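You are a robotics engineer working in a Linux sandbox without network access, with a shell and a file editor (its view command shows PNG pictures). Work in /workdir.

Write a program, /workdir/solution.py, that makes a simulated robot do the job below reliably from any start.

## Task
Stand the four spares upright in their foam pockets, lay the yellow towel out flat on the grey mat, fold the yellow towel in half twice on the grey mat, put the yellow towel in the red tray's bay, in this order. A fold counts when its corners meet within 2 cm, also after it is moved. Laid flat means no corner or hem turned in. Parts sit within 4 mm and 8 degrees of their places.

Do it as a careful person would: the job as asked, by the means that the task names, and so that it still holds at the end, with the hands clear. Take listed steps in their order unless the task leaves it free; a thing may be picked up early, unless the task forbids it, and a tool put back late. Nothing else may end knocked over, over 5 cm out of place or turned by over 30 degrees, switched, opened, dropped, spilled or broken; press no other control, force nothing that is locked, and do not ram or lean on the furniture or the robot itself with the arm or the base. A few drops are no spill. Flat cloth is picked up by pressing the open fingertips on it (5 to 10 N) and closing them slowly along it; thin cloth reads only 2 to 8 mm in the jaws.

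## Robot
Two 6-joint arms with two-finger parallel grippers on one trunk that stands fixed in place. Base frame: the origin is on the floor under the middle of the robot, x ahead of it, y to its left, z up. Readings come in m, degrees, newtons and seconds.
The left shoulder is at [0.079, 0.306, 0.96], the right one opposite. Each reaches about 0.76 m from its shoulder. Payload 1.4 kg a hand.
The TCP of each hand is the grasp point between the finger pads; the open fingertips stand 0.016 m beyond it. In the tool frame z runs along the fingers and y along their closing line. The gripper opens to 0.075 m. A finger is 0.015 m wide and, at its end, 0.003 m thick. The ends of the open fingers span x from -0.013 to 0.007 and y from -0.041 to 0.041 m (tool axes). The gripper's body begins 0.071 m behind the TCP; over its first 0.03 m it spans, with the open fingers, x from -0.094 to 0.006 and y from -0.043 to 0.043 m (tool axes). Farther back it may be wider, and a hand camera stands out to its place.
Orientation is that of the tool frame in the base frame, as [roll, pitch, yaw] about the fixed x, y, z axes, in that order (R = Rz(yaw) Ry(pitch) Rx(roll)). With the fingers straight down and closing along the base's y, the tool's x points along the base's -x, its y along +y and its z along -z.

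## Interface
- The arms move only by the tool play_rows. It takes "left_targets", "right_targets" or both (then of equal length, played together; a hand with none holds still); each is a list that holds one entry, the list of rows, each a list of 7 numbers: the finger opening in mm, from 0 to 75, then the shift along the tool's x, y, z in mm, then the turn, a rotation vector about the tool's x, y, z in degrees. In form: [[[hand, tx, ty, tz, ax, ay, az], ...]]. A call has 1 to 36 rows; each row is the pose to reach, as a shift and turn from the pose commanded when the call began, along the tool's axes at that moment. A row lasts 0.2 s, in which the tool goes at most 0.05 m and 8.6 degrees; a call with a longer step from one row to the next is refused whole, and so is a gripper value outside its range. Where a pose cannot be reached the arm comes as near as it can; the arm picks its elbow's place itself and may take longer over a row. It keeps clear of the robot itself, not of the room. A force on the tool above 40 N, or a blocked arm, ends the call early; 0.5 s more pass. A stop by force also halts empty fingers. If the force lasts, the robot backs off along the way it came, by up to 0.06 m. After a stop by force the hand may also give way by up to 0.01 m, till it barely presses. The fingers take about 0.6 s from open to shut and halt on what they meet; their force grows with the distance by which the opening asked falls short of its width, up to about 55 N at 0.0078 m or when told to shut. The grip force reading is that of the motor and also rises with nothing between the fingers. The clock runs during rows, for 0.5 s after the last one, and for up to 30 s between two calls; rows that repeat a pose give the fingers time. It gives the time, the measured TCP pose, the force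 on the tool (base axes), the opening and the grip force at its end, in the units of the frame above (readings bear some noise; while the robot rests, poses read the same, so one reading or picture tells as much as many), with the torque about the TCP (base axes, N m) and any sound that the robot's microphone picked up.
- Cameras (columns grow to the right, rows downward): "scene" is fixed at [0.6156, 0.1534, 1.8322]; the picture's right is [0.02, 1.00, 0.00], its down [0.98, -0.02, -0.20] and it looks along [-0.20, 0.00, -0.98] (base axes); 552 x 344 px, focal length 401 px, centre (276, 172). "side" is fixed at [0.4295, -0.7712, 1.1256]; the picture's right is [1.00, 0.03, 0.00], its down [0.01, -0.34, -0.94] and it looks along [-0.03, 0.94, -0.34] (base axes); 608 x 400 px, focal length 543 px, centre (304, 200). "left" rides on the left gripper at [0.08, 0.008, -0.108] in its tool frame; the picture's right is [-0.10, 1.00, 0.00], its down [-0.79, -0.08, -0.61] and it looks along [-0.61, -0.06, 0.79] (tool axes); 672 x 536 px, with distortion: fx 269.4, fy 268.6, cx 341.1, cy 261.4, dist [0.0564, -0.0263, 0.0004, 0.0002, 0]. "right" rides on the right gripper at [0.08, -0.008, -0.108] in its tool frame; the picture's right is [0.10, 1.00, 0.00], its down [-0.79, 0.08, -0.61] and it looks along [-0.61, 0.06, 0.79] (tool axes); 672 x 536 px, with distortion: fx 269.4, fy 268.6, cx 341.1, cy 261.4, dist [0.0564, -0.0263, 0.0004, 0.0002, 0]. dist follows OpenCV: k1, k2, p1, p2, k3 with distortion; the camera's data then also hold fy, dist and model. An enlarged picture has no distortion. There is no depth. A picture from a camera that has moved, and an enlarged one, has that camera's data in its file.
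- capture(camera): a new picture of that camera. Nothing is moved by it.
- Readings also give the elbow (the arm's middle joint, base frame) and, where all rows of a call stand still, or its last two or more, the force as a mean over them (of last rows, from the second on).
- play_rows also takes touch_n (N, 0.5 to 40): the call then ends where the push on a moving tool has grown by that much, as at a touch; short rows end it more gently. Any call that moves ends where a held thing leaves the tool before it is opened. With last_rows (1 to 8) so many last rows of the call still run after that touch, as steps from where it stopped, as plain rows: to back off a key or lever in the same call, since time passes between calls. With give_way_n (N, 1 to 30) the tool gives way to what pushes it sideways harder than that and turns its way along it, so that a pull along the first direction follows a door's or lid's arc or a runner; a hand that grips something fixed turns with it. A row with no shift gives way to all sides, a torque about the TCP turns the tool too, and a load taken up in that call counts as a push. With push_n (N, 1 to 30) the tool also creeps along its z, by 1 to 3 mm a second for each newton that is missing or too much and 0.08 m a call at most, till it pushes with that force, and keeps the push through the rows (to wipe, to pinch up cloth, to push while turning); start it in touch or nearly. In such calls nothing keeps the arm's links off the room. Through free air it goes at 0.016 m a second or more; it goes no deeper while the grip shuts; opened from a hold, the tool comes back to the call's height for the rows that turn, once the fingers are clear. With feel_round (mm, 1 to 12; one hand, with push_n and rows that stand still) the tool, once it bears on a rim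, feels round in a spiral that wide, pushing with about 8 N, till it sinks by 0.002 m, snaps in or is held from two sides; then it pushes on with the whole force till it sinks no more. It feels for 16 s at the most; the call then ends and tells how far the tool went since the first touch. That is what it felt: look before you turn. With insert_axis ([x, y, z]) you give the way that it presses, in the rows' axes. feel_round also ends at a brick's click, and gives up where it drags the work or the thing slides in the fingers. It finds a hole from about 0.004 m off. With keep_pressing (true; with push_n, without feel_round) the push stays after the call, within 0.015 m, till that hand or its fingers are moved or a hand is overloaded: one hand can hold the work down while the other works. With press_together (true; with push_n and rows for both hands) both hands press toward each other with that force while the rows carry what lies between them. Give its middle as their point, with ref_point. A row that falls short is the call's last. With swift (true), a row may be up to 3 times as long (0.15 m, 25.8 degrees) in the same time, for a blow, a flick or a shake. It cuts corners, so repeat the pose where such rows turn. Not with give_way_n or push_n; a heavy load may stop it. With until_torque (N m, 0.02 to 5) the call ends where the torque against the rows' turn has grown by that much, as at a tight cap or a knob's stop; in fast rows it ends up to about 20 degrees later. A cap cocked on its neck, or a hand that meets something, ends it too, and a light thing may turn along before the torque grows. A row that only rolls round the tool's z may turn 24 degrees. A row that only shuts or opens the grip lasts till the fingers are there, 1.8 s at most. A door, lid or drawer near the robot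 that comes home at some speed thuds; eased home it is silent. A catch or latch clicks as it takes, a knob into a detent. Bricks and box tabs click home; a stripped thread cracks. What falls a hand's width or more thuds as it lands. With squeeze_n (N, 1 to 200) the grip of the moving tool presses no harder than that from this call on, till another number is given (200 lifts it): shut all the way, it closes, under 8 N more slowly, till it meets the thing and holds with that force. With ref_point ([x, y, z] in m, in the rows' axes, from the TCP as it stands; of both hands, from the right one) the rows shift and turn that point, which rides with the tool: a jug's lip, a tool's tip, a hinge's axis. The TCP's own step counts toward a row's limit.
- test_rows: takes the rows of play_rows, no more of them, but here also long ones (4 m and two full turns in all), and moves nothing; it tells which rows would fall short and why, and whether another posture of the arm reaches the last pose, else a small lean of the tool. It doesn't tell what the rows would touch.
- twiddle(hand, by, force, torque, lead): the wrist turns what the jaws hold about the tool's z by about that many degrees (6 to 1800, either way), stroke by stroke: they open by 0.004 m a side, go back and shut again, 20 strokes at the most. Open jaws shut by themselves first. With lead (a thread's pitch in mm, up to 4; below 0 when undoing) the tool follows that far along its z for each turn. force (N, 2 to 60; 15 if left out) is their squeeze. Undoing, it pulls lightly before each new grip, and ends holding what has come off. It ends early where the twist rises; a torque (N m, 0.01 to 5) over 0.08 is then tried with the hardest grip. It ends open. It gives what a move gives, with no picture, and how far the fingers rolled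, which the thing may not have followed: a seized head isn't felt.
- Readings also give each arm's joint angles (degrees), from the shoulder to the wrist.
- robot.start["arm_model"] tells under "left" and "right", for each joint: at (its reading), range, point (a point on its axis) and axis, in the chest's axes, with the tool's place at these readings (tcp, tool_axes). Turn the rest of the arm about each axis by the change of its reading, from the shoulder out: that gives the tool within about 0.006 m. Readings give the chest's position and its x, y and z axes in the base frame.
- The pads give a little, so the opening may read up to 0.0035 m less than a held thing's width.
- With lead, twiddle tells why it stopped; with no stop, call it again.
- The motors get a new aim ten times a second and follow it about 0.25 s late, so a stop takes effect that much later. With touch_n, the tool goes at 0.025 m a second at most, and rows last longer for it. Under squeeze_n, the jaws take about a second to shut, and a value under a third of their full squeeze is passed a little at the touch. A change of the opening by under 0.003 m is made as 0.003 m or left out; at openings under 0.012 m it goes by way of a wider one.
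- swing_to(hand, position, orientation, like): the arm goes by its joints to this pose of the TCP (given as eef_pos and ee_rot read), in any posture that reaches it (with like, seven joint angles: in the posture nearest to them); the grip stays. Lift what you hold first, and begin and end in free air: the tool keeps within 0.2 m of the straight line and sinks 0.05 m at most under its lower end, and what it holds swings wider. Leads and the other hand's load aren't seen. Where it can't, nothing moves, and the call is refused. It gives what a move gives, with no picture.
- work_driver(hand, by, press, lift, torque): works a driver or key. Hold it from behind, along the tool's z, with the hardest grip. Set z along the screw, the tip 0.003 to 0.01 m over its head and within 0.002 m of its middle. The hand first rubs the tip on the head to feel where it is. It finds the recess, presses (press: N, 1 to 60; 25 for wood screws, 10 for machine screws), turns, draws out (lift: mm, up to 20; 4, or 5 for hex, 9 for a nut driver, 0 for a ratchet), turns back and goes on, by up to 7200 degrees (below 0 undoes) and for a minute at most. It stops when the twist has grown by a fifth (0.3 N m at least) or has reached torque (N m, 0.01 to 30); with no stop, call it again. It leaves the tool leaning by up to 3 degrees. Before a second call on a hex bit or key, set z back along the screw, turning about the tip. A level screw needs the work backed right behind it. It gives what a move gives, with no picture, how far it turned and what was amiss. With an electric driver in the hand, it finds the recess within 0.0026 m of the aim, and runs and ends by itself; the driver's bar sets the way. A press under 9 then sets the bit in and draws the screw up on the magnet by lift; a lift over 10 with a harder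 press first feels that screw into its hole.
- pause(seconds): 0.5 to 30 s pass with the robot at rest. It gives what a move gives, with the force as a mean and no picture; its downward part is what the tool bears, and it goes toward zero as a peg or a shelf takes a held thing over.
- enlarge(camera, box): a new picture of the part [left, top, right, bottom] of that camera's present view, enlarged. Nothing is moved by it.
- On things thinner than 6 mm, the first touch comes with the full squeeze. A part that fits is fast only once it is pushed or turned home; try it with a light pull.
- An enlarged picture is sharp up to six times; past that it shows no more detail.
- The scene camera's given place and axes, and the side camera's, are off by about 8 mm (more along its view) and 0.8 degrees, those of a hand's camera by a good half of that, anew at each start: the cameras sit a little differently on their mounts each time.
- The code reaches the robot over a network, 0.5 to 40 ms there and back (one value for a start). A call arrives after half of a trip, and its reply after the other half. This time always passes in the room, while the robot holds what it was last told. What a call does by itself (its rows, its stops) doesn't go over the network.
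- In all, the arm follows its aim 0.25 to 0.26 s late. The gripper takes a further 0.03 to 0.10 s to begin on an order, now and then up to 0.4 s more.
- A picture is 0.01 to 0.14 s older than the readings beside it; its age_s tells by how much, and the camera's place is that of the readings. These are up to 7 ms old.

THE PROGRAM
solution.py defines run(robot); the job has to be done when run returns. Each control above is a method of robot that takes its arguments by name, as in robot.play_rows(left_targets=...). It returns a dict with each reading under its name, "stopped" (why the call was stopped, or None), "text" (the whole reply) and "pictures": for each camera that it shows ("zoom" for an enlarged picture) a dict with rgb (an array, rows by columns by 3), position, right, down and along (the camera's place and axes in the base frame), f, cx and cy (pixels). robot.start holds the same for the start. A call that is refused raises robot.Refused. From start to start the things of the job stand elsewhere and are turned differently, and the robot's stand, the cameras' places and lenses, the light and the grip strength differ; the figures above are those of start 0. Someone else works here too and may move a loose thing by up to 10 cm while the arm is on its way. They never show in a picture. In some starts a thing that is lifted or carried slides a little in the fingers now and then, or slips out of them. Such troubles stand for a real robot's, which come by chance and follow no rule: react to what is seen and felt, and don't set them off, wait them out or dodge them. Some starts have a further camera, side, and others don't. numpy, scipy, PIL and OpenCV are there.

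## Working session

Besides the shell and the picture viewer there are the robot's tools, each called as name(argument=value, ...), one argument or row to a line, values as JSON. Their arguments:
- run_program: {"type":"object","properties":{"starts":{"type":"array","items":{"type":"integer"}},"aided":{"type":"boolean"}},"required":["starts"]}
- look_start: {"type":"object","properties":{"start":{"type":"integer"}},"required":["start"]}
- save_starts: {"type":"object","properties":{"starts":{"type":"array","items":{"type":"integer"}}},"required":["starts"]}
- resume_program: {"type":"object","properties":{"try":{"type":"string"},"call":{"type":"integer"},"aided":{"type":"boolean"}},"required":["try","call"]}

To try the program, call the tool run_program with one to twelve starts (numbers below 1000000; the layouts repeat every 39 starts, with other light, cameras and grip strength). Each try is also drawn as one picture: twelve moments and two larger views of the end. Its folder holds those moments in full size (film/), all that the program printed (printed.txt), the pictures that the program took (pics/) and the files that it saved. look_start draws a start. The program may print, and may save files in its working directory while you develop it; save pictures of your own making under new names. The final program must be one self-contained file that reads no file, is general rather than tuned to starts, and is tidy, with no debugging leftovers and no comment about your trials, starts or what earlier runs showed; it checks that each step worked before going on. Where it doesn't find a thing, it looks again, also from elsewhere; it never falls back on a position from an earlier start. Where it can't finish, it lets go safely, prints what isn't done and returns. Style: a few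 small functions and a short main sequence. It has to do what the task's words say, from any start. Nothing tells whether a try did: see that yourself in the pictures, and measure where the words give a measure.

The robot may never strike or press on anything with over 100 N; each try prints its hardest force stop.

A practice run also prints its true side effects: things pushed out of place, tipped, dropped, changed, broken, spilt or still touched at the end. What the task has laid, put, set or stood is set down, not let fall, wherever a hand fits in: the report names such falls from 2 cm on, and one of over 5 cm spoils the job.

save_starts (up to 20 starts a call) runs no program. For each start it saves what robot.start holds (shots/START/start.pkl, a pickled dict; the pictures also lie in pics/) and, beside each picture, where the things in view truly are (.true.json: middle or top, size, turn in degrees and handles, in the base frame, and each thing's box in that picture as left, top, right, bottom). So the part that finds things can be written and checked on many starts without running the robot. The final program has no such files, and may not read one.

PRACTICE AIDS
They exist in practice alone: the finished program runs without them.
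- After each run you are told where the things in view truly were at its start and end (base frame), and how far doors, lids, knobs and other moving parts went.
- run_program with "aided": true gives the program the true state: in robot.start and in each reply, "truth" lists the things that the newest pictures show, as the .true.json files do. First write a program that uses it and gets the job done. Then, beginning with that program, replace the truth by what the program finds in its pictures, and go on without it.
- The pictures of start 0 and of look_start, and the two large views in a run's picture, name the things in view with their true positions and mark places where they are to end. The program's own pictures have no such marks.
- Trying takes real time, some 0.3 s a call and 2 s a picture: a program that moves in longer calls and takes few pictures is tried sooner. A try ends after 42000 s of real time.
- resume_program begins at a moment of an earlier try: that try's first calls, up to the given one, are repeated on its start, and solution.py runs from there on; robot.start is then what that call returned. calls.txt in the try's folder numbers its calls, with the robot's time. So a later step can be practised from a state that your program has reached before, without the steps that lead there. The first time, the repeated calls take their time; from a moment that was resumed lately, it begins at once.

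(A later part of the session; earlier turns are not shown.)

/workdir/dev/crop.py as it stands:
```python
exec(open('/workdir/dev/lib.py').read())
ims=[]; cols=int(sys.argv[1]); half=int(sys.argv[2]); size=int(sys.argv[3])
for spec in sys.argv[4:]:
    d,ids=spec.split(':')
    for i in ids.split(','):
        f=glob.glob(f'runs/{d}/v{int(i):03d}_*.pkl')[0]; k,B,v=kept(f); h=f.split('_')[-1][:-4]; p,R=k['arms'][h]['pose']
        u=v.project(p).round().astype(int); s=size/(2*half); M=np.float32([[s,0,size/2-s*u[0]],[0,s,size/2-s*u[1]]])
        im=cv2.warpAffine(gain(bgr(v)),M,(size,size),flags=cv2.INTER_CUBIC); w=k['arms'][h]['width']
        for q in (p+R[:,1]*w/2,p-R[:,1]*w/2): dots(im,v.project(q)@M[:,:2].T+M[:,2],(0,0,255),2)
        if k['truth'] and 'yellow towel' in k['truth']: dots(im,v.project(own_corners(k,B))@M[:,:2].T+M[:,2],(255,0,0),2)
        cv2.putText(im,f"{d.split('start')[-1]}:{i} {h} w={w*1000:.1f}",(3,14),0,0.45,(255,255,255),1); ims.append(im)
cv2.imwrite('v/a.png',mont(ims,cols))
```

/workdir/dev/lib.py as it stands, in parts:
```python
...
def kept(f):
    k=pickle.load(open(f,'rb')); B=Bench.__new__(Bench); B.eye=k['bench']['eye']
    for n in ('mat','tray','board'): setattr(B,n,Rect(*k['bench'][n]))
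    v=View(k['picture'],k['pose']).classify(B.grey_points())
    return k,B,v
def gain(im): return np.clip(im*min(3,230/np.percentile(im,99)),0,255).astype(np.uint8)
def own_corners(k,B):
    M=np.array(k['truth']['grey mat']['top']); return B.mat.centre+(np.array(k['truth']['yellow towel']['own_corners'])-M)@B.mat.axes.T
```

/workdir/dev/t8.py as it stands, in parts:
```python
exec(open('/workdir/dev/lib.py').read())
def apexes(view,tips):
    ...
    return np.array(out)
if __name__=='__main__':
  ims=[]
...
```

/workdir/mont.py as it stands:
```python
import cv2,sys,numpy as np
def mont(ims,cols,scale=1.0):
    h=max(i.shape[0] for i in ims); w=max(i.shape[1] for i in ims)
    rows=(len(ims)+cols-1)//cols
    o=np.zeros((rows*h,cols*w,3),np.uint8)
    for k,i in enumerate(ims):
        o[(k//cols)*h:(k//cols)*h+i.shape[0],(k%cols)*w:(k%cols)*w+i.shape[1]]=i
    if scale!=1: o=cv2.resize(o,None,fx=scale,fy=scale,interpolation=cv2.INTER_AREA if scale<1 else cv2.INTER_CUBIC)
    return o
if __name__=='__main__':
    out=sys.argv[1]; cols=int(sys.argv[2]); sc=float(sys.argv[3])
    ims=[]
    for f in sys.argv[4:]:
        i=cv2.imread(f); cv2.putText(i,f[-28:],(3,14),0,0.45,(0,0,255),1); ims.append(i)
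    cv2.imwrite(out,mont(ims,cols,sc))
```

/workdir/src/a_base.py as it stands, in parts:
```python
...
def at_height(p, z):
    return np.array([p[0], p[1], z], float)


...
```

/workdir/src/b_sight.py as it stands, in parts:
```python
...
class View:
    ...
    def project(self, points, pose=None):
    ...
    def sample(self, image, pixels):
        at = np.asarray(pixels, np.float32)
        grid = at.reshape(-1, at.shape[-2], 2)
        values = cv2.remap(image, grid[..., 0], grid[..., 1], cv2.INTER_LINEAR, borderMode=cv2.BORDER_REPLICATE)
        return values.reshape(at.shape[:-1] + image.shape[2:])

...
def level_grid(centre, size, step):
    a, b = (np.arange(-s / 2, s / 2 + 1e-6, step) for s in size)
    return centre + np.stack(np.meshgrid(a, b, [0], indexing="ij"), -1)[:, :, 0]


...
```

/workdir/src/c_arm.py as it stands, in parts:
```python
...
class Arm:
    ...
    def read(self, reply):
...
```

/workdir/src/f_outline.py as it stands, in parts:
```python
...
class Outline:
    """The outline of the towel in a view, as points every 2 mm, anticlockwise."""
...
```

```bash
cd /workdir; cat > dev/lg.sh <<'E'
for d in "$@"; do echo "== $d"; grep -E "^(TOWEL|STOP|SHORT|TROUBLE|END|flat|stretch|STOWED)" runs/$d/log.txt | awk '/^TOWEL/{o=$0; sub(/.*open /,"",o); split(o,a," "); s=s" |"$2"@"int($3)":"a[1]; next} /^stretch/{s=s" span"$3; next} /^flat/{next} {s=s" <"substr($0,1,60)">"} END{print s}'; done
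E
sh dev/lg.sh 013_start{6,9,16,19,2,7,14,17}
```

```text
== 013_start6
 |26@39:0.26 |29@63:0.31 span0.312 |32@99:0.37 span0.291 |35@141:0.17 span0.21 |38@173:0.25 <TROUBLE no second corner> |40@183:0.29 <TROUBLE no second corner> |42@193:0.3 <TROUBLE no second corner> <TROUBLE no long side of the towel was found> |44@207:0.22 |47@230:0.27 span0.29 |50@266:0.33 span0.28 |53@304:0.22 span0.27 |56@341:0.23 <STOP stopped in row 1 (right hand): the held thing left the > <TROUBLE the pinch missed the towel> |59@365:0.23 <STOP stopped in row 7 (right hand): the held thing left the > <TROUBLE the pinch missed the towel> |62@388:0.23 <STOP stopped in row 12 (right hand): the arm was blocked; th> <STOP stopped in row 5 (right hand): the held thing left the > <TROUBLE the pinch missed the towel> <TROUBLE no second corner> |65@421:0.24 <STOP stopped in row 13 (right hand): the arm was blocked; th> <STOP stopped in row 5 (right hand): the held thing left the > <TROUBLE the pinch missed the towel> |68@445:0.24 <STOP stopped in row 13 (right hand): the arm was blocked; th> span0.184 |71@478:0.27 span0.192 <TROUBLE no long side of the towel was found>
== 013_start9
 |26@35:0.26 |29@63:0.34 span0.429 |32@94:0.37 |34@99:0.4 <TROUBLE no second corner> |36@110:0.34 span0.429 |39@140:0.37 |41@146:0.47 span0.337 |44@186:0.6 |47@212:0.39 span0.463 |50@238:0.5 |52@245:0.6 span0.349 |55@281:0.98 <STOP stopped in row 8 (left hand): the force on the tool pas> <TROUBLE the pinch missed the towel> |63@308:1.0 |76@340:0.53 <TROUBLE the hand did not get to the towel's hem> |79@352:0.53 |82@379:0.39 span0.346
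== 013_start16
 |26@43:0.26 |29@73:0.36 span0.433 |32@105:0.34 |34@112:0.44 span0.327 |37@152:0.57 |40@181:0.46 span0.459 |43@210:0.42 |45@215:0.48 span0.352 |48@253:1.0 |61@288:0.52 |69@324:0.28 |76@355:0.27 <STOWED> |78@355:0.27 <STOP stopped in row 12 (left hand): the arm was blocked; the> |81@384:0.26 <TROUBLE the hand did not get to the towel's hem> |84@397:0.26 <TROUBLE the hand did not get to the towel's hem> |87@410:0.27 <TROUBLE the hand did not get to the towel's hem> <TROUBLE no second corner> |90@431:0.31 <TROUBLE the hand did not get to the towel's hem> |93@448:0.32 <TROUBLE the hand did not get to the towel's hem> |96@466:0.32 <TROUBLE the hand did not get to the towel's hem> <TROUBLE no second corner> |99@492:0.29 <TROUBLE the hand did not get to the towel's hem> |102@505:0.3 <TROUBLE the hand did not get to the towel's hem> |105@518:0.3 span0.314 |108@566:0.36 span0.352
== 013_start19
 |26@41:0.26 |29@72:0.34 span0.403 |32@101:0.41 |34@106:0.45 span0.316 |37@144:0.3 span0.431 |40@177:0.5 |42@184:0.55 span0.343 |45@226:0.39 <STOP stopped in row 6 (left hand): the held thing left the t> |48@258:0.46 span0.457 |51@287:0.55 |53@292:0.62 span0.366 |56@336:0.81 span0.359 |60@374:1.0 |73@407:0.53 |81@443:0.29 |88@475:0.22 <STOWED>
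== 013_start2
 |26@40:0.26 |29@65:0.34 span0.41 |32@99:0.45 |34@104:0.5 span0.314 |37@143:0.47 span0.444 |40@173:0.51 |42@178:0.57 span0.311 |45@217:0.37 span0.435 |48@252:0.48 |50@261:0.56 span0.353 |53@295:0.79 <STOP stopped in row 8 (left hand): the held thing left the t> |56@325:0.45 span0.458 |59@354:0.55 |61@359:0.6 span0.34 |64@399:1.0 |77@434:0.52 |85@468:0.28 <SHORT right ['row 10 (row 10: the arm is stretched; short by> <STOP stopped in row 7 (right hand): the arm was blocked; the> <STOP stopped in row 4 (right hand): the arm was blocked; the> <STOP stopped in row 1 (right hand): the force on the tool pa> <STOP stopped in row 1 (right hand): the arm was blocked; the> |92@493:0.26 <STOWED>
== 013_start7
 |26@38:0.26 |29@76:0.34 span0.444 |32@107:0.41 |34@112:0.46 span0.305 |37@152:0.39 span0.395 |40@181:0.5 |42@187:0.57 span0.355 |45@231:0.6 |48@264:0.52 span0.463 |51@292:0.52 |53@298:0.58 span0.349 |56@335:0.99 |69@369:0.51 |77@404:0.26 |84@434:0.24 <STOWED>
== 013_start14
 |26@38:0.26 |29@67:0.23 <TROUBLE no second corner> |31@76:0.25 span0.44 |34@113:0.39 |36@119:0.44 span0.344 |39@152:0.89 span0.343 |43@190:1.0 |56@229:0.53 |64@257:0.27 |71@294:0.26 <STOWED> |73@294:0.26 |76@320:0.13 <TROUBLE the pinch missed the towel> |79@344:0.14 <SHORT left ['row 19 (row 19: the arm would meet the other ar> <SHORT left ['row 1 (row 1: the arm would meet the other arm;> <SHORT left ['row 1 (row 1: the arm would meet the other arm;> <TROUBLE the hand did not get to the towel's hem> <SHORT left ['row 1 (row 1: the arm would meet the other arm;> |82@351:0.13 <SHORT left ['row 1 (row 1: the arm would meet the other arm;> <SHORT left ['row 1 (row 1: the arm would meet the other arm;> <SHORT left ['row 1 (row 1: the arm would meet the other arm;> <TROUBLE the hand did not get to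 the towel's hem> <TROUBLE no second corner> <SHORT left ['row 1 (row 1: the arm would meet the other arm;> <SHORT right ['row 1 (row 1: the arm would meet the other arm> <SHORT right ['row 1 (row 1: the arm would meet the other arm> <SHORT left ['row 1 (row 1: the arm would meet the other arm;> |85@356:0.13 <SHORT left ['row 1 (row 1: the arm would meet the other arm;> <SHORT left ['row 1 (row 1: the arm would meet the other arm;> <SHORT left ['row 1 (row 1: the arm would meet the other arm;> <TROUBLE the hand did not get to the towel's hem> <SHORT left ['row 1 (row 1: the arm would meet the other arm;> |88@359:0.13 <SHORT left ['row 1 (row 1: the arm would meet the other arm;> <SHORT left ['row 1 (row 1: the arm would meet the other arm;> <SHORT left ['row 1 (row 1: the arm would meet the other arm;> <TROUBLE the hand did not get to the towel's hem> <SHORT left ['row 1 (row 1: the arm would meet the other arm;> |91@363:0.13 <SHORT left ['row 1 (row 1: the arm would meet the other arm;> <SHORT left ['row 1 (row 1: the arm would meet the other arm;> <SHORT left ['row 1 (row 1: the arm would meet the other arm;> <TROUBLE the hand did not get to the towel's hem> <TROUBLE no second corner> <SHORT left ['row 1 (row 1: the arm would meet the other arm;> <SHORT right ['row 1 (row 1: the arm would meet the other arm> <SHORT right ['row 1 (row 1: the arm would meet the other arm> <SHORT left ['row 1 (row 1: the arm would meet the other arm;> |94@369:0.13 <TROUBLE no second corner> <SHORT left ['row 1 (row 1: the arm would meet the other arm;> <SHORT right ['row 1 (row 1: the arm would meet the other arm> <SHORT right ['row 1 (row 1: the arm would meet the other arm> <SHORT left ['row 1 (row 1: the arm would meet the other arm;> |96@372:0.13 <SHORT left ['row 1 (row 1: the arm would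 meet the other arm;> <SHORT left ['row 1 (row 1: the arm would meet the other arm;> span0.112 <SHORT right ['row 1 (row 1: the arm would meet the other arm> <SHORT left ['row 1 (row 1: the arm would meet the other arm;> |99@399:0.19 <TROUBLE no second corner> |101@410:0.18 <TROUBLE no second corner> <TROUBLE no long side of the towel was found>
== 013_start17
 |26@38:0.26 |29@82:0.29 span0.428 |32@113:0.37 |34@119:0.46 span0.302 |37@155:0.4 span0.457 |40@188:0.51 |42@193:0.57 span0.33 |45@236:0.89 span0.32 |49@274:0.88 span0.286 |53@312:0.96 span0.35 |57@349:0.99 |70@383:0.52 |78@412:0.28 |85@449:0.22 <STOWED>
```

```bash
cd /workdir; for d in runs/013_*; do echo $d $(stat -c %y $d/v001* | cut -c12-19) $(stat -c %y $d/log.txt | cut -c12-19) $(stat -c %y $d/film.png | cut -c12-19); done; cat > dev/fl.sh <<'E'
for d in "$@"; do echo "== $d"; awk '/^PARAMS/{p=1; print prev; print} /^TOWEL/{prev=$0} /^STOWED/{p=0} p&&/^(TOWEL|FOLD|GLANCE|TROUBLE)/{print}' runs/$d/log.txt | sed -E 's/np.float64//g; s/d01,12,23,30,02,13=/d=/; s/ at \[[^]]*\]//; s/ area [0-9.]+//; s/ open [0-9.]+//; s/, /,/g; s/ +/ /g' | cut -c1-190; done
E
sh dev/fl.sh 013_start{16,19,7}
```

```text
runs/013_start13 04:32:25 04:34:20 00:00:00
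runs/013_start14 04:31:18 05:46:26 00:00:00
runs/013_start16 04:31:27 06:10:02 00:00:00
runs/013_start17 04:32:27 05:40:06 00:00:00
runs/013_start19 04:31:26 05:46:16 00:00:00
runs/013_start2 04:31:32 05:56:24 00:00:00
runs/013_start21 04:33:19 04:35:16 00:00:00
runs/013_start22 04:31:27 04:33:26 00:00:00
runs/013_start3 04:31:30 04:33:38 00:00:00
runs/013_start6 04:32:55 06:01:40 00:00:00
runs/013_start7 04:32:34 05:39:53 00:00:00
runs/013_start9 04:32:31 05:36:12 00:00:00
== 013_start16
TOWEL 48 253.7 box [281. 380.] yaw 1.2 TRUE [[179,177,4],[-96,177,7],[-82,-200,3],[188,-182,3]] d=[275,377,271,359,459,458]
PARAMS {'tab1': (0.018),'inset2': (0.06),'tab2': (0.026),'tab3': (0.028)}
GLANCE closed 268.9 [[169,184,4],[-100,176,4],[-83,-199,5],[181,-187,3]] {'left': ([-95,164,4],0.0081),'right': ([-82,-185,3],0.0085)}
GLANCE lifted 270.8 [[169,184,4],[-79,175,34],[-64,-197,29],[181,-187,3]] {'left': ([-76,162,34],0.0026),'right': ([-64,-184,30],0.0026)}
FOLD left start [-93,178,3] end [179,177,3] [169,183,3] a [-77,164,0] b [148,172,0] w 0.0026
FOLD right start [-80,-199,3] end [187,-181,3] [181,-187,3] a [-65,-184,0] b [159,-177,0] w 0.0026
GLANCE placed 277.8 [[173,181,3],[149,184,20],[161,-191,13],[187,-188,3]] {'left': ([151,171,16],0.0026),'right': ([160,-172,13],0.0026)}
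TOWEL 61 288.5 box [139. 381.] yaw 3.7 TRUE [[166,185,3],[155,184,16],[169,-191,10],[186,-188,3]] d=[11,375,17,374,376,373]
GLANCE closed 302.1 [[167,193,4],[157,188,25],[171,-181,10],[187,-179,3]] {'left': ([109,179,10],0.007)}
GLANCE lifted 303.9 [[153,193,14],[157,165,44],[171,-181,10],[187,-179,3]] {'left': ([108,161,34],0.0033)}
FOLD left start [165,182,3] end [185,-186,3] [186,-178,3] a [106,158,0] b [124,-157,0] w 0.0033
GLANCE placed 311.1 [[177,-139,42],[176,-157,50],[176,-189,9],[192,-186,3]] {'left': ([130,-154,27],0.0033)}
TOWEL 69 324.5 box [147. 196.] yaw 5.6 TRUE [[182,-181,30],[178,-200,14],[177,-188,9],[192,-186,3]] d=[19,12,15,11,9,20]
GLANCE closed 338.0 [[175,-184,29],[169,-203,13],[169,-190,9],[184,-188,3]] {'right': ([70,-106,14],0.0081)}
GLANCE hanging 344.3 [[104,-403,83],[74,-410,77],[63,-399,77],[48,-363,44]] {'right': ([89,-327,187],0.0078)}
GLANCE placed 347.8 [[82,-413,27],[64,-424,8],[54,-422,7],[24,-367,6]] {'right': ([-17,-325,25],0.0078)}
TOWEL 76 355.4 box [153. 194.] yaw -7.1 TRUE [[55,-415,28],[36,-426,7],[27,-424,7],[-2,-367,7]] d=[22,9,64,75,29,70]
== 013_start19
TOWEL 60 374.5 box [280. 378.] yaw 1.6 TRUE [[176,194,7],[-95,190,5],[-89,-187,3],[186,-180,9]] d=[271,377,275,374,464,465]
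PARAMS {'tab1': (0.018),'inset2': (0.04),'tab2': (0.02),'tab3': (0.036)}
GLANCE closed 389.0 [[171,195,7],[-94,190,4],[-87,-186,5],[173,-182,9]] {'left': ([-95,179,5],0.0064),'right': ([-85,-175,1],0.0084)}
GLANCE lifted 390.7 [[171,195,7],[-72,191,30],[-62,-188,28],[173,-182,9]] {'left': ([-73,179,35],0.0028),'right': ([-63,-178,25],0.0024)}
FOLD left start [-93,189,3] end [174,194,3] [170,194,3] a [-79,176,0] b [151,183,0] w 0.0028
FOLD right start [-88,-184,3] end [186,-178,3] [173,-179,3] a [-72,-170,0] b [152,-168,0] w 0.0024
GLANCE placed 397.5 [[181,189,10],[154,200,8],[154,-178,16],[174,-182,8]] {'left': ([152,186,16],0.0028),'right': ([155,-170,16],0.0024)}
TOWEL 73 407.7 box [142. 381.] yaw -1.4 TRUE [[186,190,7],[169,189,14],[174,-176,16],[175,-181,10]] d=[17,365,5,371,366,370]
GLANCE closed 420.8 [[186,195,5],[171,192,19],[173,-175,15],[174,-180,10]] {'left': ([153,189,13],0.0076)}
GLANCE lifted 422.7 [[186,171,30],[170,170,41],[173,-175,15],[174,-180,10]] {'left': ([153,169,37],0.0056)}
FOLD left start [185,188,3] end [175,-178,3] [174,-177,3] a [145,172,0] b [136,-155,0] w 0.0056
GLANCE placed 429.8 [[170,-149,24],[154,-150,31],[181,-192,13],[183,-197,7]] {'left': ([140,-151,22],0.0064)}
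TOWEL 81 443.4 box [145. 206.] yaw -3.0 TRUE [[165,-168,21],[147,-183,15],[173,-202,14],[174,-207,9]] d=[23,32,5,40,35,36]
GLANCE closed 457.2 [[161,-170,21],[141,-184,15],[162,-207,13],[166,-211,8]] {'right': ([72,-102,8],0.0082)}
GLANCE hanging 463.5 [[128,-389,84],[112,-401,94],[64,-398,55],[43,-374,21]] {'right': ([87,-329,171],0.008)}
GLANCE placed 467.0 [[81,-393,44],[60,-407,38],[40,-397,12],[34,-389,7]] {'right': ([-9,-332,27],0.0078)}
TOWEL 88 475.4 box [147. 179.] yaw -1.4 TRUE [[75,-401,30],[52,-414,24],[34,-400,12],[28,-391,7]] d=[26,23,11,48,41,33]
== 013_start7
TOWEL 56 335.7 box [283. 379.] yaw -1.7 TRUE [[-174,180,3],[99,170,3],[89,-195,6],[-188,-196,3]] d=[273,365,277,376,458,465]
PARAMS {'tab1': (0.018),'inset2': (0.06),'tab2': (0.026),'tab3': (0.036)}
GLANCE closed 349.4 [[-174,181,1],[94,174,3],[80,-200,6],[-187,-196,6]] {'left': ([-173,166,5],0.0078),'right': ([-186,-184,4],0.0065)}
GLANCE lifted 351.2 [[-166,174,22],[94,174,3],[80,-200,6],[-167,-197,35]] {'left': ([-154,164,35],0.0017),'right': ([-166,-185,34],0.0024)}
FOLD left start [-171,179,3] end [97,168,3] [92,171,3] a [-156,165,0] b [71,160,0] w 0.0017
FOLD right start [-186,-196,3] end [86,-196,3] [78,-200,3] a [-170,-183,0] b [57,-189,0] w 0.0024
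GLANCE placed 358.3 [[77,171,5],[93,176,3],[88,-197,4],[59,-199,14]] {'left': ([75,160,12],0.0017),'right': ([57,-187,15],0.0024)}
TOWEL 69 369.2 box [141. 380.] yaw -0.9 TRUE [[80,173,9],[91,176,3],[87,-197,6],[76,-192,18]] d=[11,373,12,365,370,368]
GLANCE closed 381.2 [[88,179,10],[90,184,3],[87,-190,6],[75,-186,18]] {'left': ([33,165,12],0.0054)}
GLANCE lifted 383.0 [[88,166,40],[83,177,20],[87,-190,6],[75,-186,18]] {'left': ([36,146,43],0.0054)}
FOLD left start [90,173,3] end [84,-197,3] [85,-191,3] a [28,151,0] b [24,-163,0] w 0.0054
GLANCE placed 390.5 [[86,-175,43],[82,-164,44],[93,-210,6],[83,-206,15]] {'left': ([31,-164,22],0.0037)}
TOWEL 77 404.5 box [145. 190.] yaw 2.0 TRUE [[87,-210,28],[89,-201,26],[93,-210,4],[84,-208,12]] d=[9,10,9,4,6,9]
GLANCE closed 417.8 [[79,-212,30],[83,-202,27],[86,-212,5],[76,-211,12]] {'right': ([-16,-121,11],0.0088)}
GLANCE hanging 423.8 [[75,-412,61],[104,-399,65],[68,-372,21],[63,-404,62]] {'right': ([79,-332,169],0.0085)}
GLANCE placed 427.1 [[79,-429,13],[97,-406,15],[58,-404,7],[56,-423,9]] {'right': ([-13,-332,29],0.0082)}
TOWEL 84 434.2 box [158. 193.] yaw -12.5 TRUE [[29,-430,13],[53,-413,19],[16,-401,7],[10,-420,9]] d=[29,39,20,21,32,44]
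```

```bash
cd /workdir; cat > dev/top.py <<'E'
exec(open('/workdir/dev/lib.py').read())
def top(f,size=330,marks=True,span=0.56,centre=None):
    k,B,v=kept(f); c=B.mat.centre.copy(); c[0]=max(0.30,c[0]-0.205)+0.14; c[2]=TABLE+0.004
    if centre is not None: c=centre(k,B)
    h=int(size*0.72); g=level_grid(c,(span*0.72,span),span/size)[:h,:size]
    im=gain(v.sample(v.rgb,v.project(g))[...,::-1]).copy()
    px=lambda p:(int((p[1]-g[0,0,1])/span*size),int((p[0]-g[0,0,0])/span*size))
    if marks and k['truth']:
        for i,p in enumerate(own_corners(k,B)): cv2.circle(im,px(p),2,(255,0,0),-1); cv2.putText(im,str(i),(px(p)[0]+3,px(p)[1]-2),0,0.4,(255,0,0),1)
    for hd,a in k['arms'].items():
        if a['width']<0.02: cv2.circle(im,px(a['pose'][0]),3,(0,0,255),-1)
    cv2.putText(im,f.split('start')[-1].split('_')[0],(3,12),0,0.45,(255,255,255),1)
    return im
if __name__=='__main__':
    ims=[]; close=sys.argv[1].endswith('c')
    for spec in sys.argv[3:]:
        d,ids=spec.split(':')
        for i in ids.split(','):
            f=glob.glob(f'runs/{d}/v{int(i):03d}*.pkl')[0]
            ims.append(top(f,int(sys.argv[2]),span=0.3,centre=lambda k,B:at_height(Outline(kept(f)[2]).box().centre,TABLE+0.008)) if close else top(f,int(sys.argv[2])))
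    cv2.imwrite('v/a.png',mont(ims,int(sys.argv[1].rstrip('c'))))
E
python dev/top.py 7 250 013_start16:29,32,34,37,40,45,48 013_start19:29,34,37,42,45,53,56 013_start2:29,34,37,42,45,50,53 013_start7:29,34,37,42,45,53,56 013_start17:29,34,37,42,45,49,53 013_start9:29,34,36,41,44,52,55 013_start6:29,32,35,38,47,50,53
```

```text
(no output)
```

View /workdir/v/a.png

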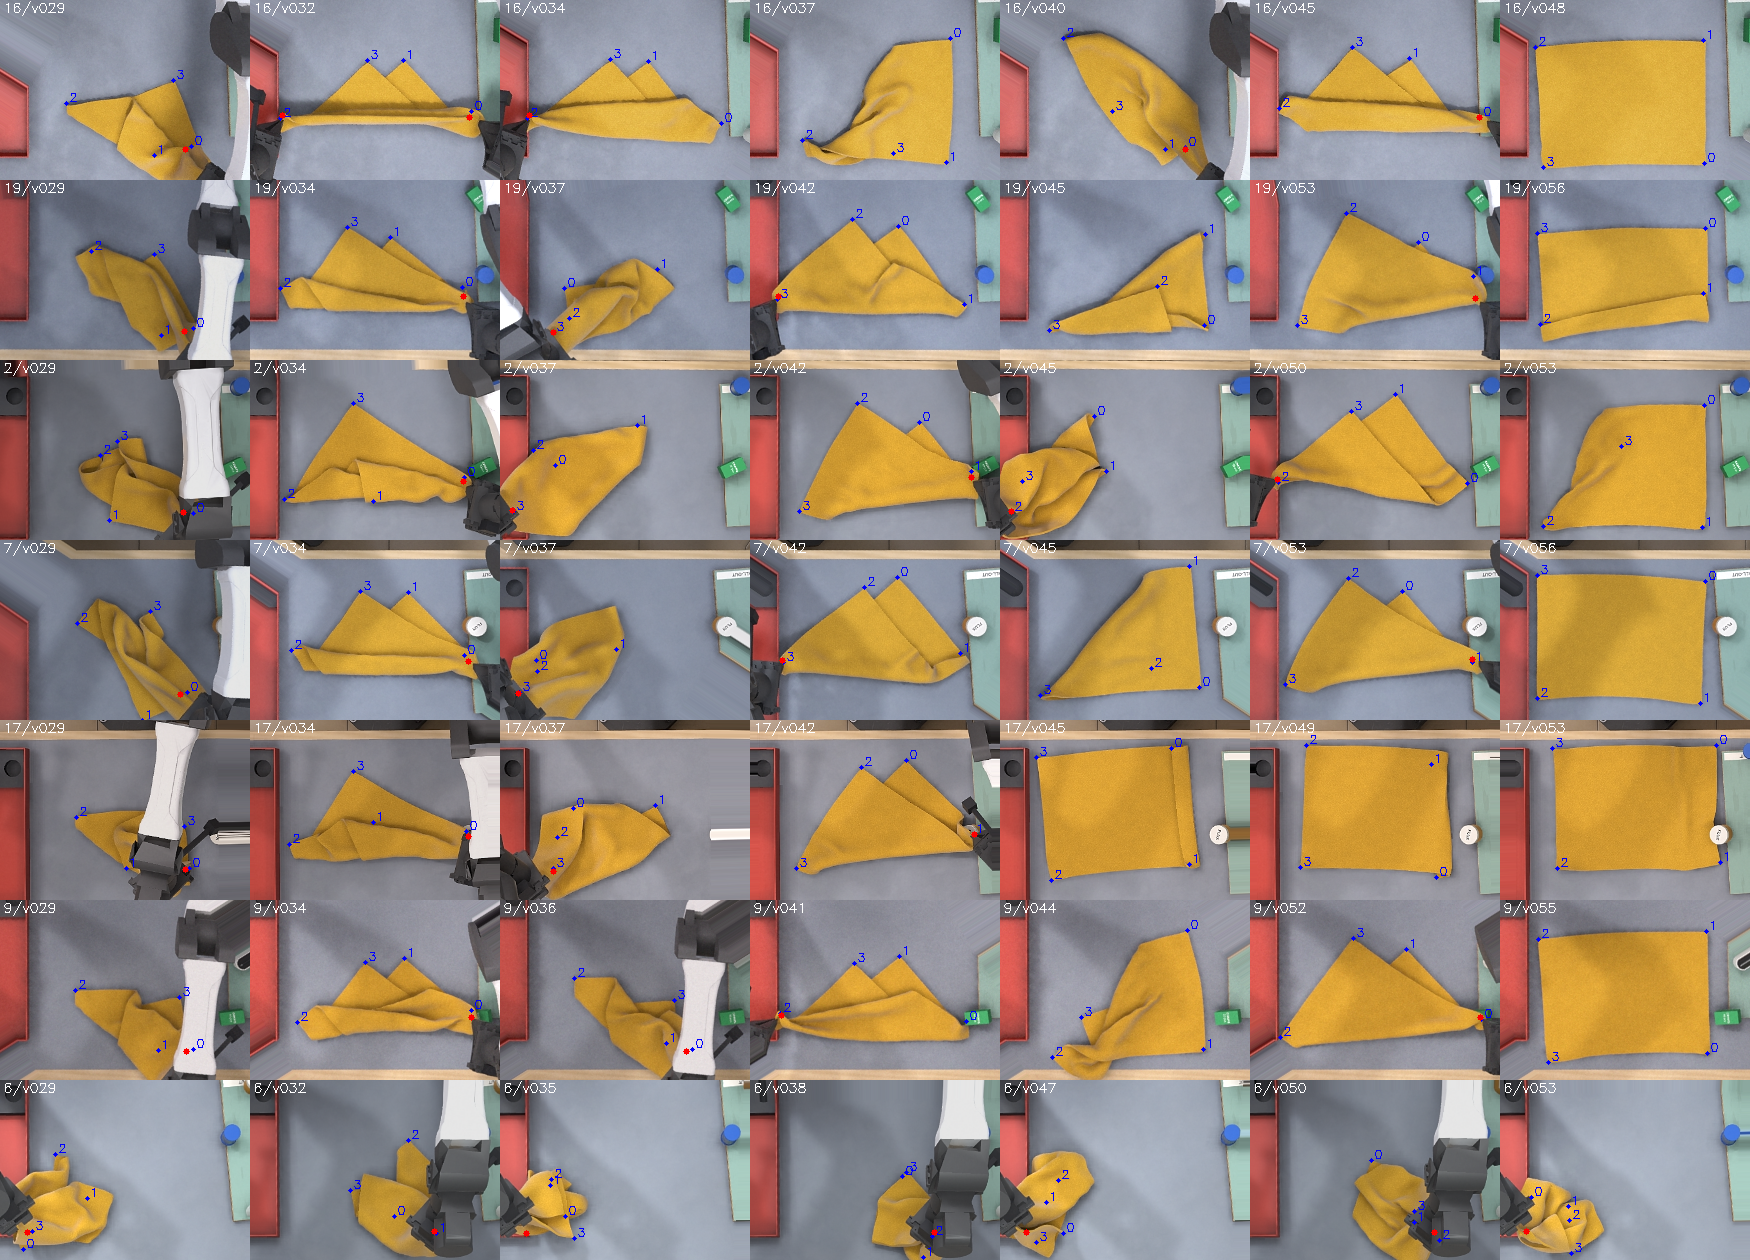

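```bash
cd /workdir; for s in 16 19 2 7 9; do echo == $s; grep -E "^hems" runs/013_start$s/log.txt | sed -E 's/np.float[0-9]+//g; s/ +/ /g' | cut -c1-110 | head -6; done; sh dev/fl.sh 013_start{14,17,2,9} | grep -v "^FOLD\|closed" | cut -c1-170; grep -h FINGERS runs/013_start{6,9,16,19,2,7}/log.txt
```

```text
== 16
hems [0.5012 0.4128 0.7985] []
hems [ 0.4976 -0.0058 0.7931] [((0.48), [0.377, 0.264])]
hems [ 0.4979 -0.0135 0.7928] [((0.52), [0.38, 0.252])]
hems [0.5006 0.4318 0.7885] [((0.93), [0.346, 0.145])]
hems [ 0.4986 -0.0205 0.7924] [((0.55), [0.377, 0.271])]
hems [0.5026 0.4347 0.7879] [((0.95), [0.347, 0.151])]
== 19
hems [0.5001 0.3305 0.7911] [((0.93), [0.346, 0.069])]
hems [ 0.4985 -0.0618 0.7922] []
hems [0.5004 0.3305 0.7916] [((0.96), [0.347, 0.071])]
hems [0.4989 0.3409 0.7928] []
hems [ 0.499 -0.0761 0.7925] [((0.31), [0.344, 0.196])]
hems [ 0.4994 -0.0829 0.7923] [((0.33), [0.344, 0.186])]
== 2
hems [0.5061 0.4163 0.7917] [((0.91), [0.344, 0.17])]
hems [0.5033 0.0229 0.7996] []
hems [0.511 0.4182 0.7904] [((0.98), [0.338, 0.17])]
hems [0.5 0.4315 0.7871] [((0.85), [0.34, 0.177])]
hems [0.5024 0.0031 0.7981] [((0.2), [0.388, 0.308])]
hems [0.5007 0.4351 0.7862] [((0.96), [0.338, 0.182])]
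== 7
hems [0.5384 0.4005 0.7938] [((0.95), [0.388, 0.148])]
hems [ 0.5346 -0.028 0.7926] [((0.34), [0.4, 0.251])]
hems [0.5446 0.4029 0.7918] [((0.97), [0.39, 0.162])]
hems [0.5346 0.373 0.7853] []
hems [ 0.5389 -0.0073 0.7966] [((0.29), [0.364, 0.248])]
hems [ 0.5425 -0.0124 0.7957] [((0.29), [0.36, 0.244])]
== 9
hems [0.5014 0.3644 0.7933] [((0.82), [0.384, 0.109])]
hems [ 0.4972 -0.0521 0.7931] []
hems [0.5026 0.3652 0.793 ] []
hems [0.4999 0.3648 0.7926] []
hems [ 0.4972 -0.0548 0.7928] [((0.61), [0.366, 0.213])]
hems [ 0.4978 -0.0597 0.7926] [((0.64), [0.369, 0.206])]
== 013_start14
TOWEL 43 190.6 box [281. 380.] yaw 3.3 TRUE [[172,184,6],[-102,174,3],[-79,-202,3],[195,-186,6]] d=[274,376,275,371,460,466]
PARAMS {'tab1': (0.014),'inset2': (0.06),'tab2': (0.026),'tab3': (0.028)}
GLANCE lifted 207.6 [[159,187,5],[-90,175,36],[-62,-199,31],[189,-187,6]] {'left': ([-83,160,35],0.0015),'right': ([-63,-186,32],0.0022)}
GLANCE placed 214.1 [[164,189,5],[145,190,19],[176,-182,12],[195,-180,10]] {'left': ([144,173,13],0.0015),'right': ([174,-172,15],0.0022)}
TOWEL 56 229.2 box [144. 384.] yaw 6.1 TRUE [[159,190,6],[143,195,15],[187,-174,18],[197,-179,7]] d=[17,372,11,371,365,378]
GLANCE lifted 242.0 [[155,194,23],[148,167,45],[188,-166,16],[197,-173,7]] {'left': ([103,163,38],0.0056)}
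GLANCE placed 249.0 [[196,-148,18],[181,-160,33],[190,-169,11],[198,-175,6]] {'left': ([138,-154,21],0.0059)}
TOWEL 64 257.6 box [152. 196.] yaw 4.6 TRUE [[194,-150,17],[184,-172,15],[188,-169,10],[197,-176,5]] d=[24,5,11,26,20,14]
GLANCE hanging 278.8 [[86,-410,66],[57,-398,64],[51,-373,46],[54,-360,16]] {'right': ([82,-328,180],0.0081)}
GLANCE placed 282.2 [[97,-408,26],[73,-423,20],[71,-423,10],[39,-369,7]] {'right': ([-31,-328,24],0.0081)}
TOWEL 71 294.6 box [153. 194.] yaw 1.8 TRUE [[96,-411,26],[73,-426,18],[70,-426,8],[40,-371,7]] d=[28,3,63,69,31,65]
== 013_start17
TOWEL 57 349.3 box [280. 377.] yaw -5.0 TRUE [[90,182,3],[-175,208,6],[-211,-166,3],[63,-184,10]] d=[266,376,275,366,460,458]
PARAMS {'tab1': (0.018),'inset2': (0.06),'tab2': (0.02),'tab3': (0.028)}
GLANCE lifted 366.0 [[88,185,3],[-156,205,34],[-194,-162,33],[56,-186,9]] {'left': ([-157,191,32],0.0024),'right': ([-190,-151,32],0.0027)}
GLANCE placed 372.6 [[94,181,3],[68,185,19],[39,-182,14],[62,-184,14]] {'left': ([66,171,18],0.0024),'right': ([40,-171,14],0.0027)}
TOWEL 70 383.5 box [142. 384.] yaw -4.5 TRUE [[92,184,3],[81,186,16],[54,-188,13],[65,-183,10]] d=[11,374,12,367,373,368]
GLANCE lifted 396.5 [[79,192,19],[72,182,40],[52,-178,11],[64,-177,10]] {'left': ([27,165,36],0.0055)}
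GLANCE placed 404.1 [[61,-156,38],[54,-163,46],[57,-188,10],[69,-186,8]] {'left': ([12,-153,28],0.0057)}
TOWEL 78 412.9 box [142. 201.] yaw -2.9 TRUE [[62,-186,23],[52,-201,14],[56,-189,9],[68,-187,4]] d=[18,13,12,6,7,21]
GLANCE hanging 434.4 [[152,-381,65],[81,-408,67],[63,-392,54],[47,-380,26]] {'right': ([72,-329,160],0.0077)}
GLANCE placed 440.9 [[107,-379,24],[76,-405,7],[51,-394,12],[49,-399,7]] {'right': ([-9,-330,37],0.0076)}
TOWEL 85 449.0 box [170. 163.] yaw -9.6 TRUE [[89,-387,7],[59,-416,7],[34,-403,13],[32,-409,7]] d=[42,28,6,62,58,28]
== 013_start2
TOWEL 64 399.4 box [280. 377.] yaw 5.1 TRUE [[134,176,3],[-139,158,3],[-106,-211,3],[163,-188,16]] d=[274,371,270,365,456,459]
PARAMS {'tab1': (0.018),'inset2': (0.04),'tab2': (0.02),'tab3': (0.028)}
GLANCE lifted 415.6 [[122,179,3],[-109,155,26],[-73,-207,28],[159,-190,16]] {'left': ([-109,146,40],0.0029),'right': ([-75,-198,29],0.0025)}
GLANCE placed 422.6 [[144,178,4],[110,173,8],[144,-191,23],[162,-192,11]] {'left': ([106,166,21],0.0029),'right': ([143,-179,24],0.0025)}
TOWEL 77 434.0 box [142. 382.] yaw 3.2 TRUE [[145,178,3],[128,171,21],[162,-187,19],[162,-193,10]] d=[18,360,6,371,365,366]
GLANCE lifted 447.8 [[137,176,19],[129,162,37],[163,-176,18],[164,-180,9]] {'left': ([105,158,35],0.0036)}
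GLANCE placed 455.0 [[165,-153,21],[154,-154,29],[177,-191,17],[177,-195,11]] {'left': ([127,-157,22],0.0032)}
TOWEL 85 468.9 box [143. 201.] yaw 6.2 TRUE [[166,-162,24],[158,-182,15],[177,-197,15],[176,-201,9]] d=[22,24,4,40,37,26]
GLANCE hanging 487.7 [[184,-166,22],[173,-186,15],[191,-202,16],[191,-205,10]] {'right': ([97,-106,63],0.0047)}
GLANCE placed 488.9 [[182,-179,26],[172,-199,22],[192,-212,13],[191,-214,7]] {'right': ([75,-143,20],0.0043)}
TOWEL 92 493.8 box [145. 200.] yaw 10.6 TRUE [[190,-175,27],[178,-196,23],[193,-214,12],[192,-216,6]] d=[24,23,2,41,39,24]
== 013_start9
TOWEL 55 281.4 box [281. 378.] yaw 3.0 TRUE [[190,185,8],[-83,183,3],[-67,-194,3],[208,-172,3]] d=[273,377,276,357,458,459]
PARAMS {'tab1': (0.014),'inset2': (0.06),'tab2': (0.026),'tab3': (0.028)}
TROUBLE the pinch missed the towel
TOWEL 63 308.0 box [278. 377.] yaw 2.9 TRUE [[179,193,5],[-98,181,3],[-73,-194,3],[197,-180,3]] d=[277,376,270,373,462,466]
TOWEL 63 308.0 box [278. 377.] yaw 2.9 TRUE [[179,193,5],[-98,181,3],[-73,-194,3],[197,-180,3]] d=[277,376,270,373,462,466]
PARAMS {'tab1': (0.014),'inset2': (0.06),'tab2': (0.026),'tab3': (0.036)}
GLANCE lifted 324.4 [[163,195,6],[-85,179,33],[-58,-191,27],[190,-177,3]] {'left': ([-82,166,32],0.0016),'right': ([-58,-179,29],0.0026)}
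GLANCE placed 330.6 [[168,196,3],[142,197,19],[178,-175,7],[196,-169,3]] {'left': ([142,180,14],0.0016),'right': ([177,-164,13],0.0026)}
TOWEL 76 340.9 box [143. 381.] yaw 5.8 TRUE [[164,196,4],[141,202,19],[190,-165,19],[195,-172,3]] d=[24,370,9,369,362,378]
TROUBLE the hand did not get to the towel's hem
TOWEL 79 352.2 box [143. 382.] yaw 5.3 TRUE [[164,196,4],[141,202,19],[190,-165,19],[195,-172,3]] d=[24,370,9,369,362,378]
TOWEL 82 379.8 box [274. 157.] yaw 33.5 TRUE [[235,147,18],[250,118,65],[6,-32,3],[-17,17,6]] d=[33,286,54,284,291,285]
FINGERS left [[-2.4, -4.6, 4.5], [-2.7, -4.9, 4.2], [-2.9, -4.5, 3.8]]
FINGERS right [[0.3, -1.5, 11.6], [-5.5, -3.9, 5.4], [-6.0, -3.9, 4.8]]
FINGERS left [[3.1, 2.0, -7.3], [2.9, 1.5, -7.2], [12.9, 1.2, -10.5]]
FINGERS right [[2.7, -0.8, 2.3], [2.2, -1.5, 2.3], [2.2, -0.7, 2.1]]
FINGERS left [[1.4, 1.2, -3.2], [1.6, 1.2, -3.3], [16.2, -2.0, -15.8]]
FINGERS right [[-3.7, 0.5, -7.4], [-3.9, 1.2, -6.8], [-3.5, 0.2, -7.3]]
FINGERS left [[-1.4, -0.9, -0.5], [7.5, 4.9, -14.4], [10.4, -1.4, -5.7]]
FINGERS right [[-5.5, -2.7, 10.1], [-1.2, -1.4, 4.1], [-1.3, -1.3, 2.8]]
FINGERS left [[-2.6, 3.2, -3.3], [10.4, 6.8, -13.5], [12.7, 0.9, -13.2]]
FINGERS right [[1.7, -1.9, -5.9], [2.3, -0.2, -5.1], [2.1, -0.7, -4.9]]
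FINGERS left [[-8.6, -0.2, 3.9], [-5.4, 2.0, -0.5], [10.0, -2.3, -8.9]]
FINGERS right [[-4.6, 1.2, 0.3], [-4.8, 1.2, 0.5], [-3.7, 0.3, 1.3]]
```

```bash
cd /workdir; python dev/crop.py 6 150 280 013_start7:72,75,79,80,81,82 013_start16:64,67,71,72,73,74 013_start19:76,79,83,84,85,86 013_start14:59,62,66,67,68,69
```

```text
(no output)
```

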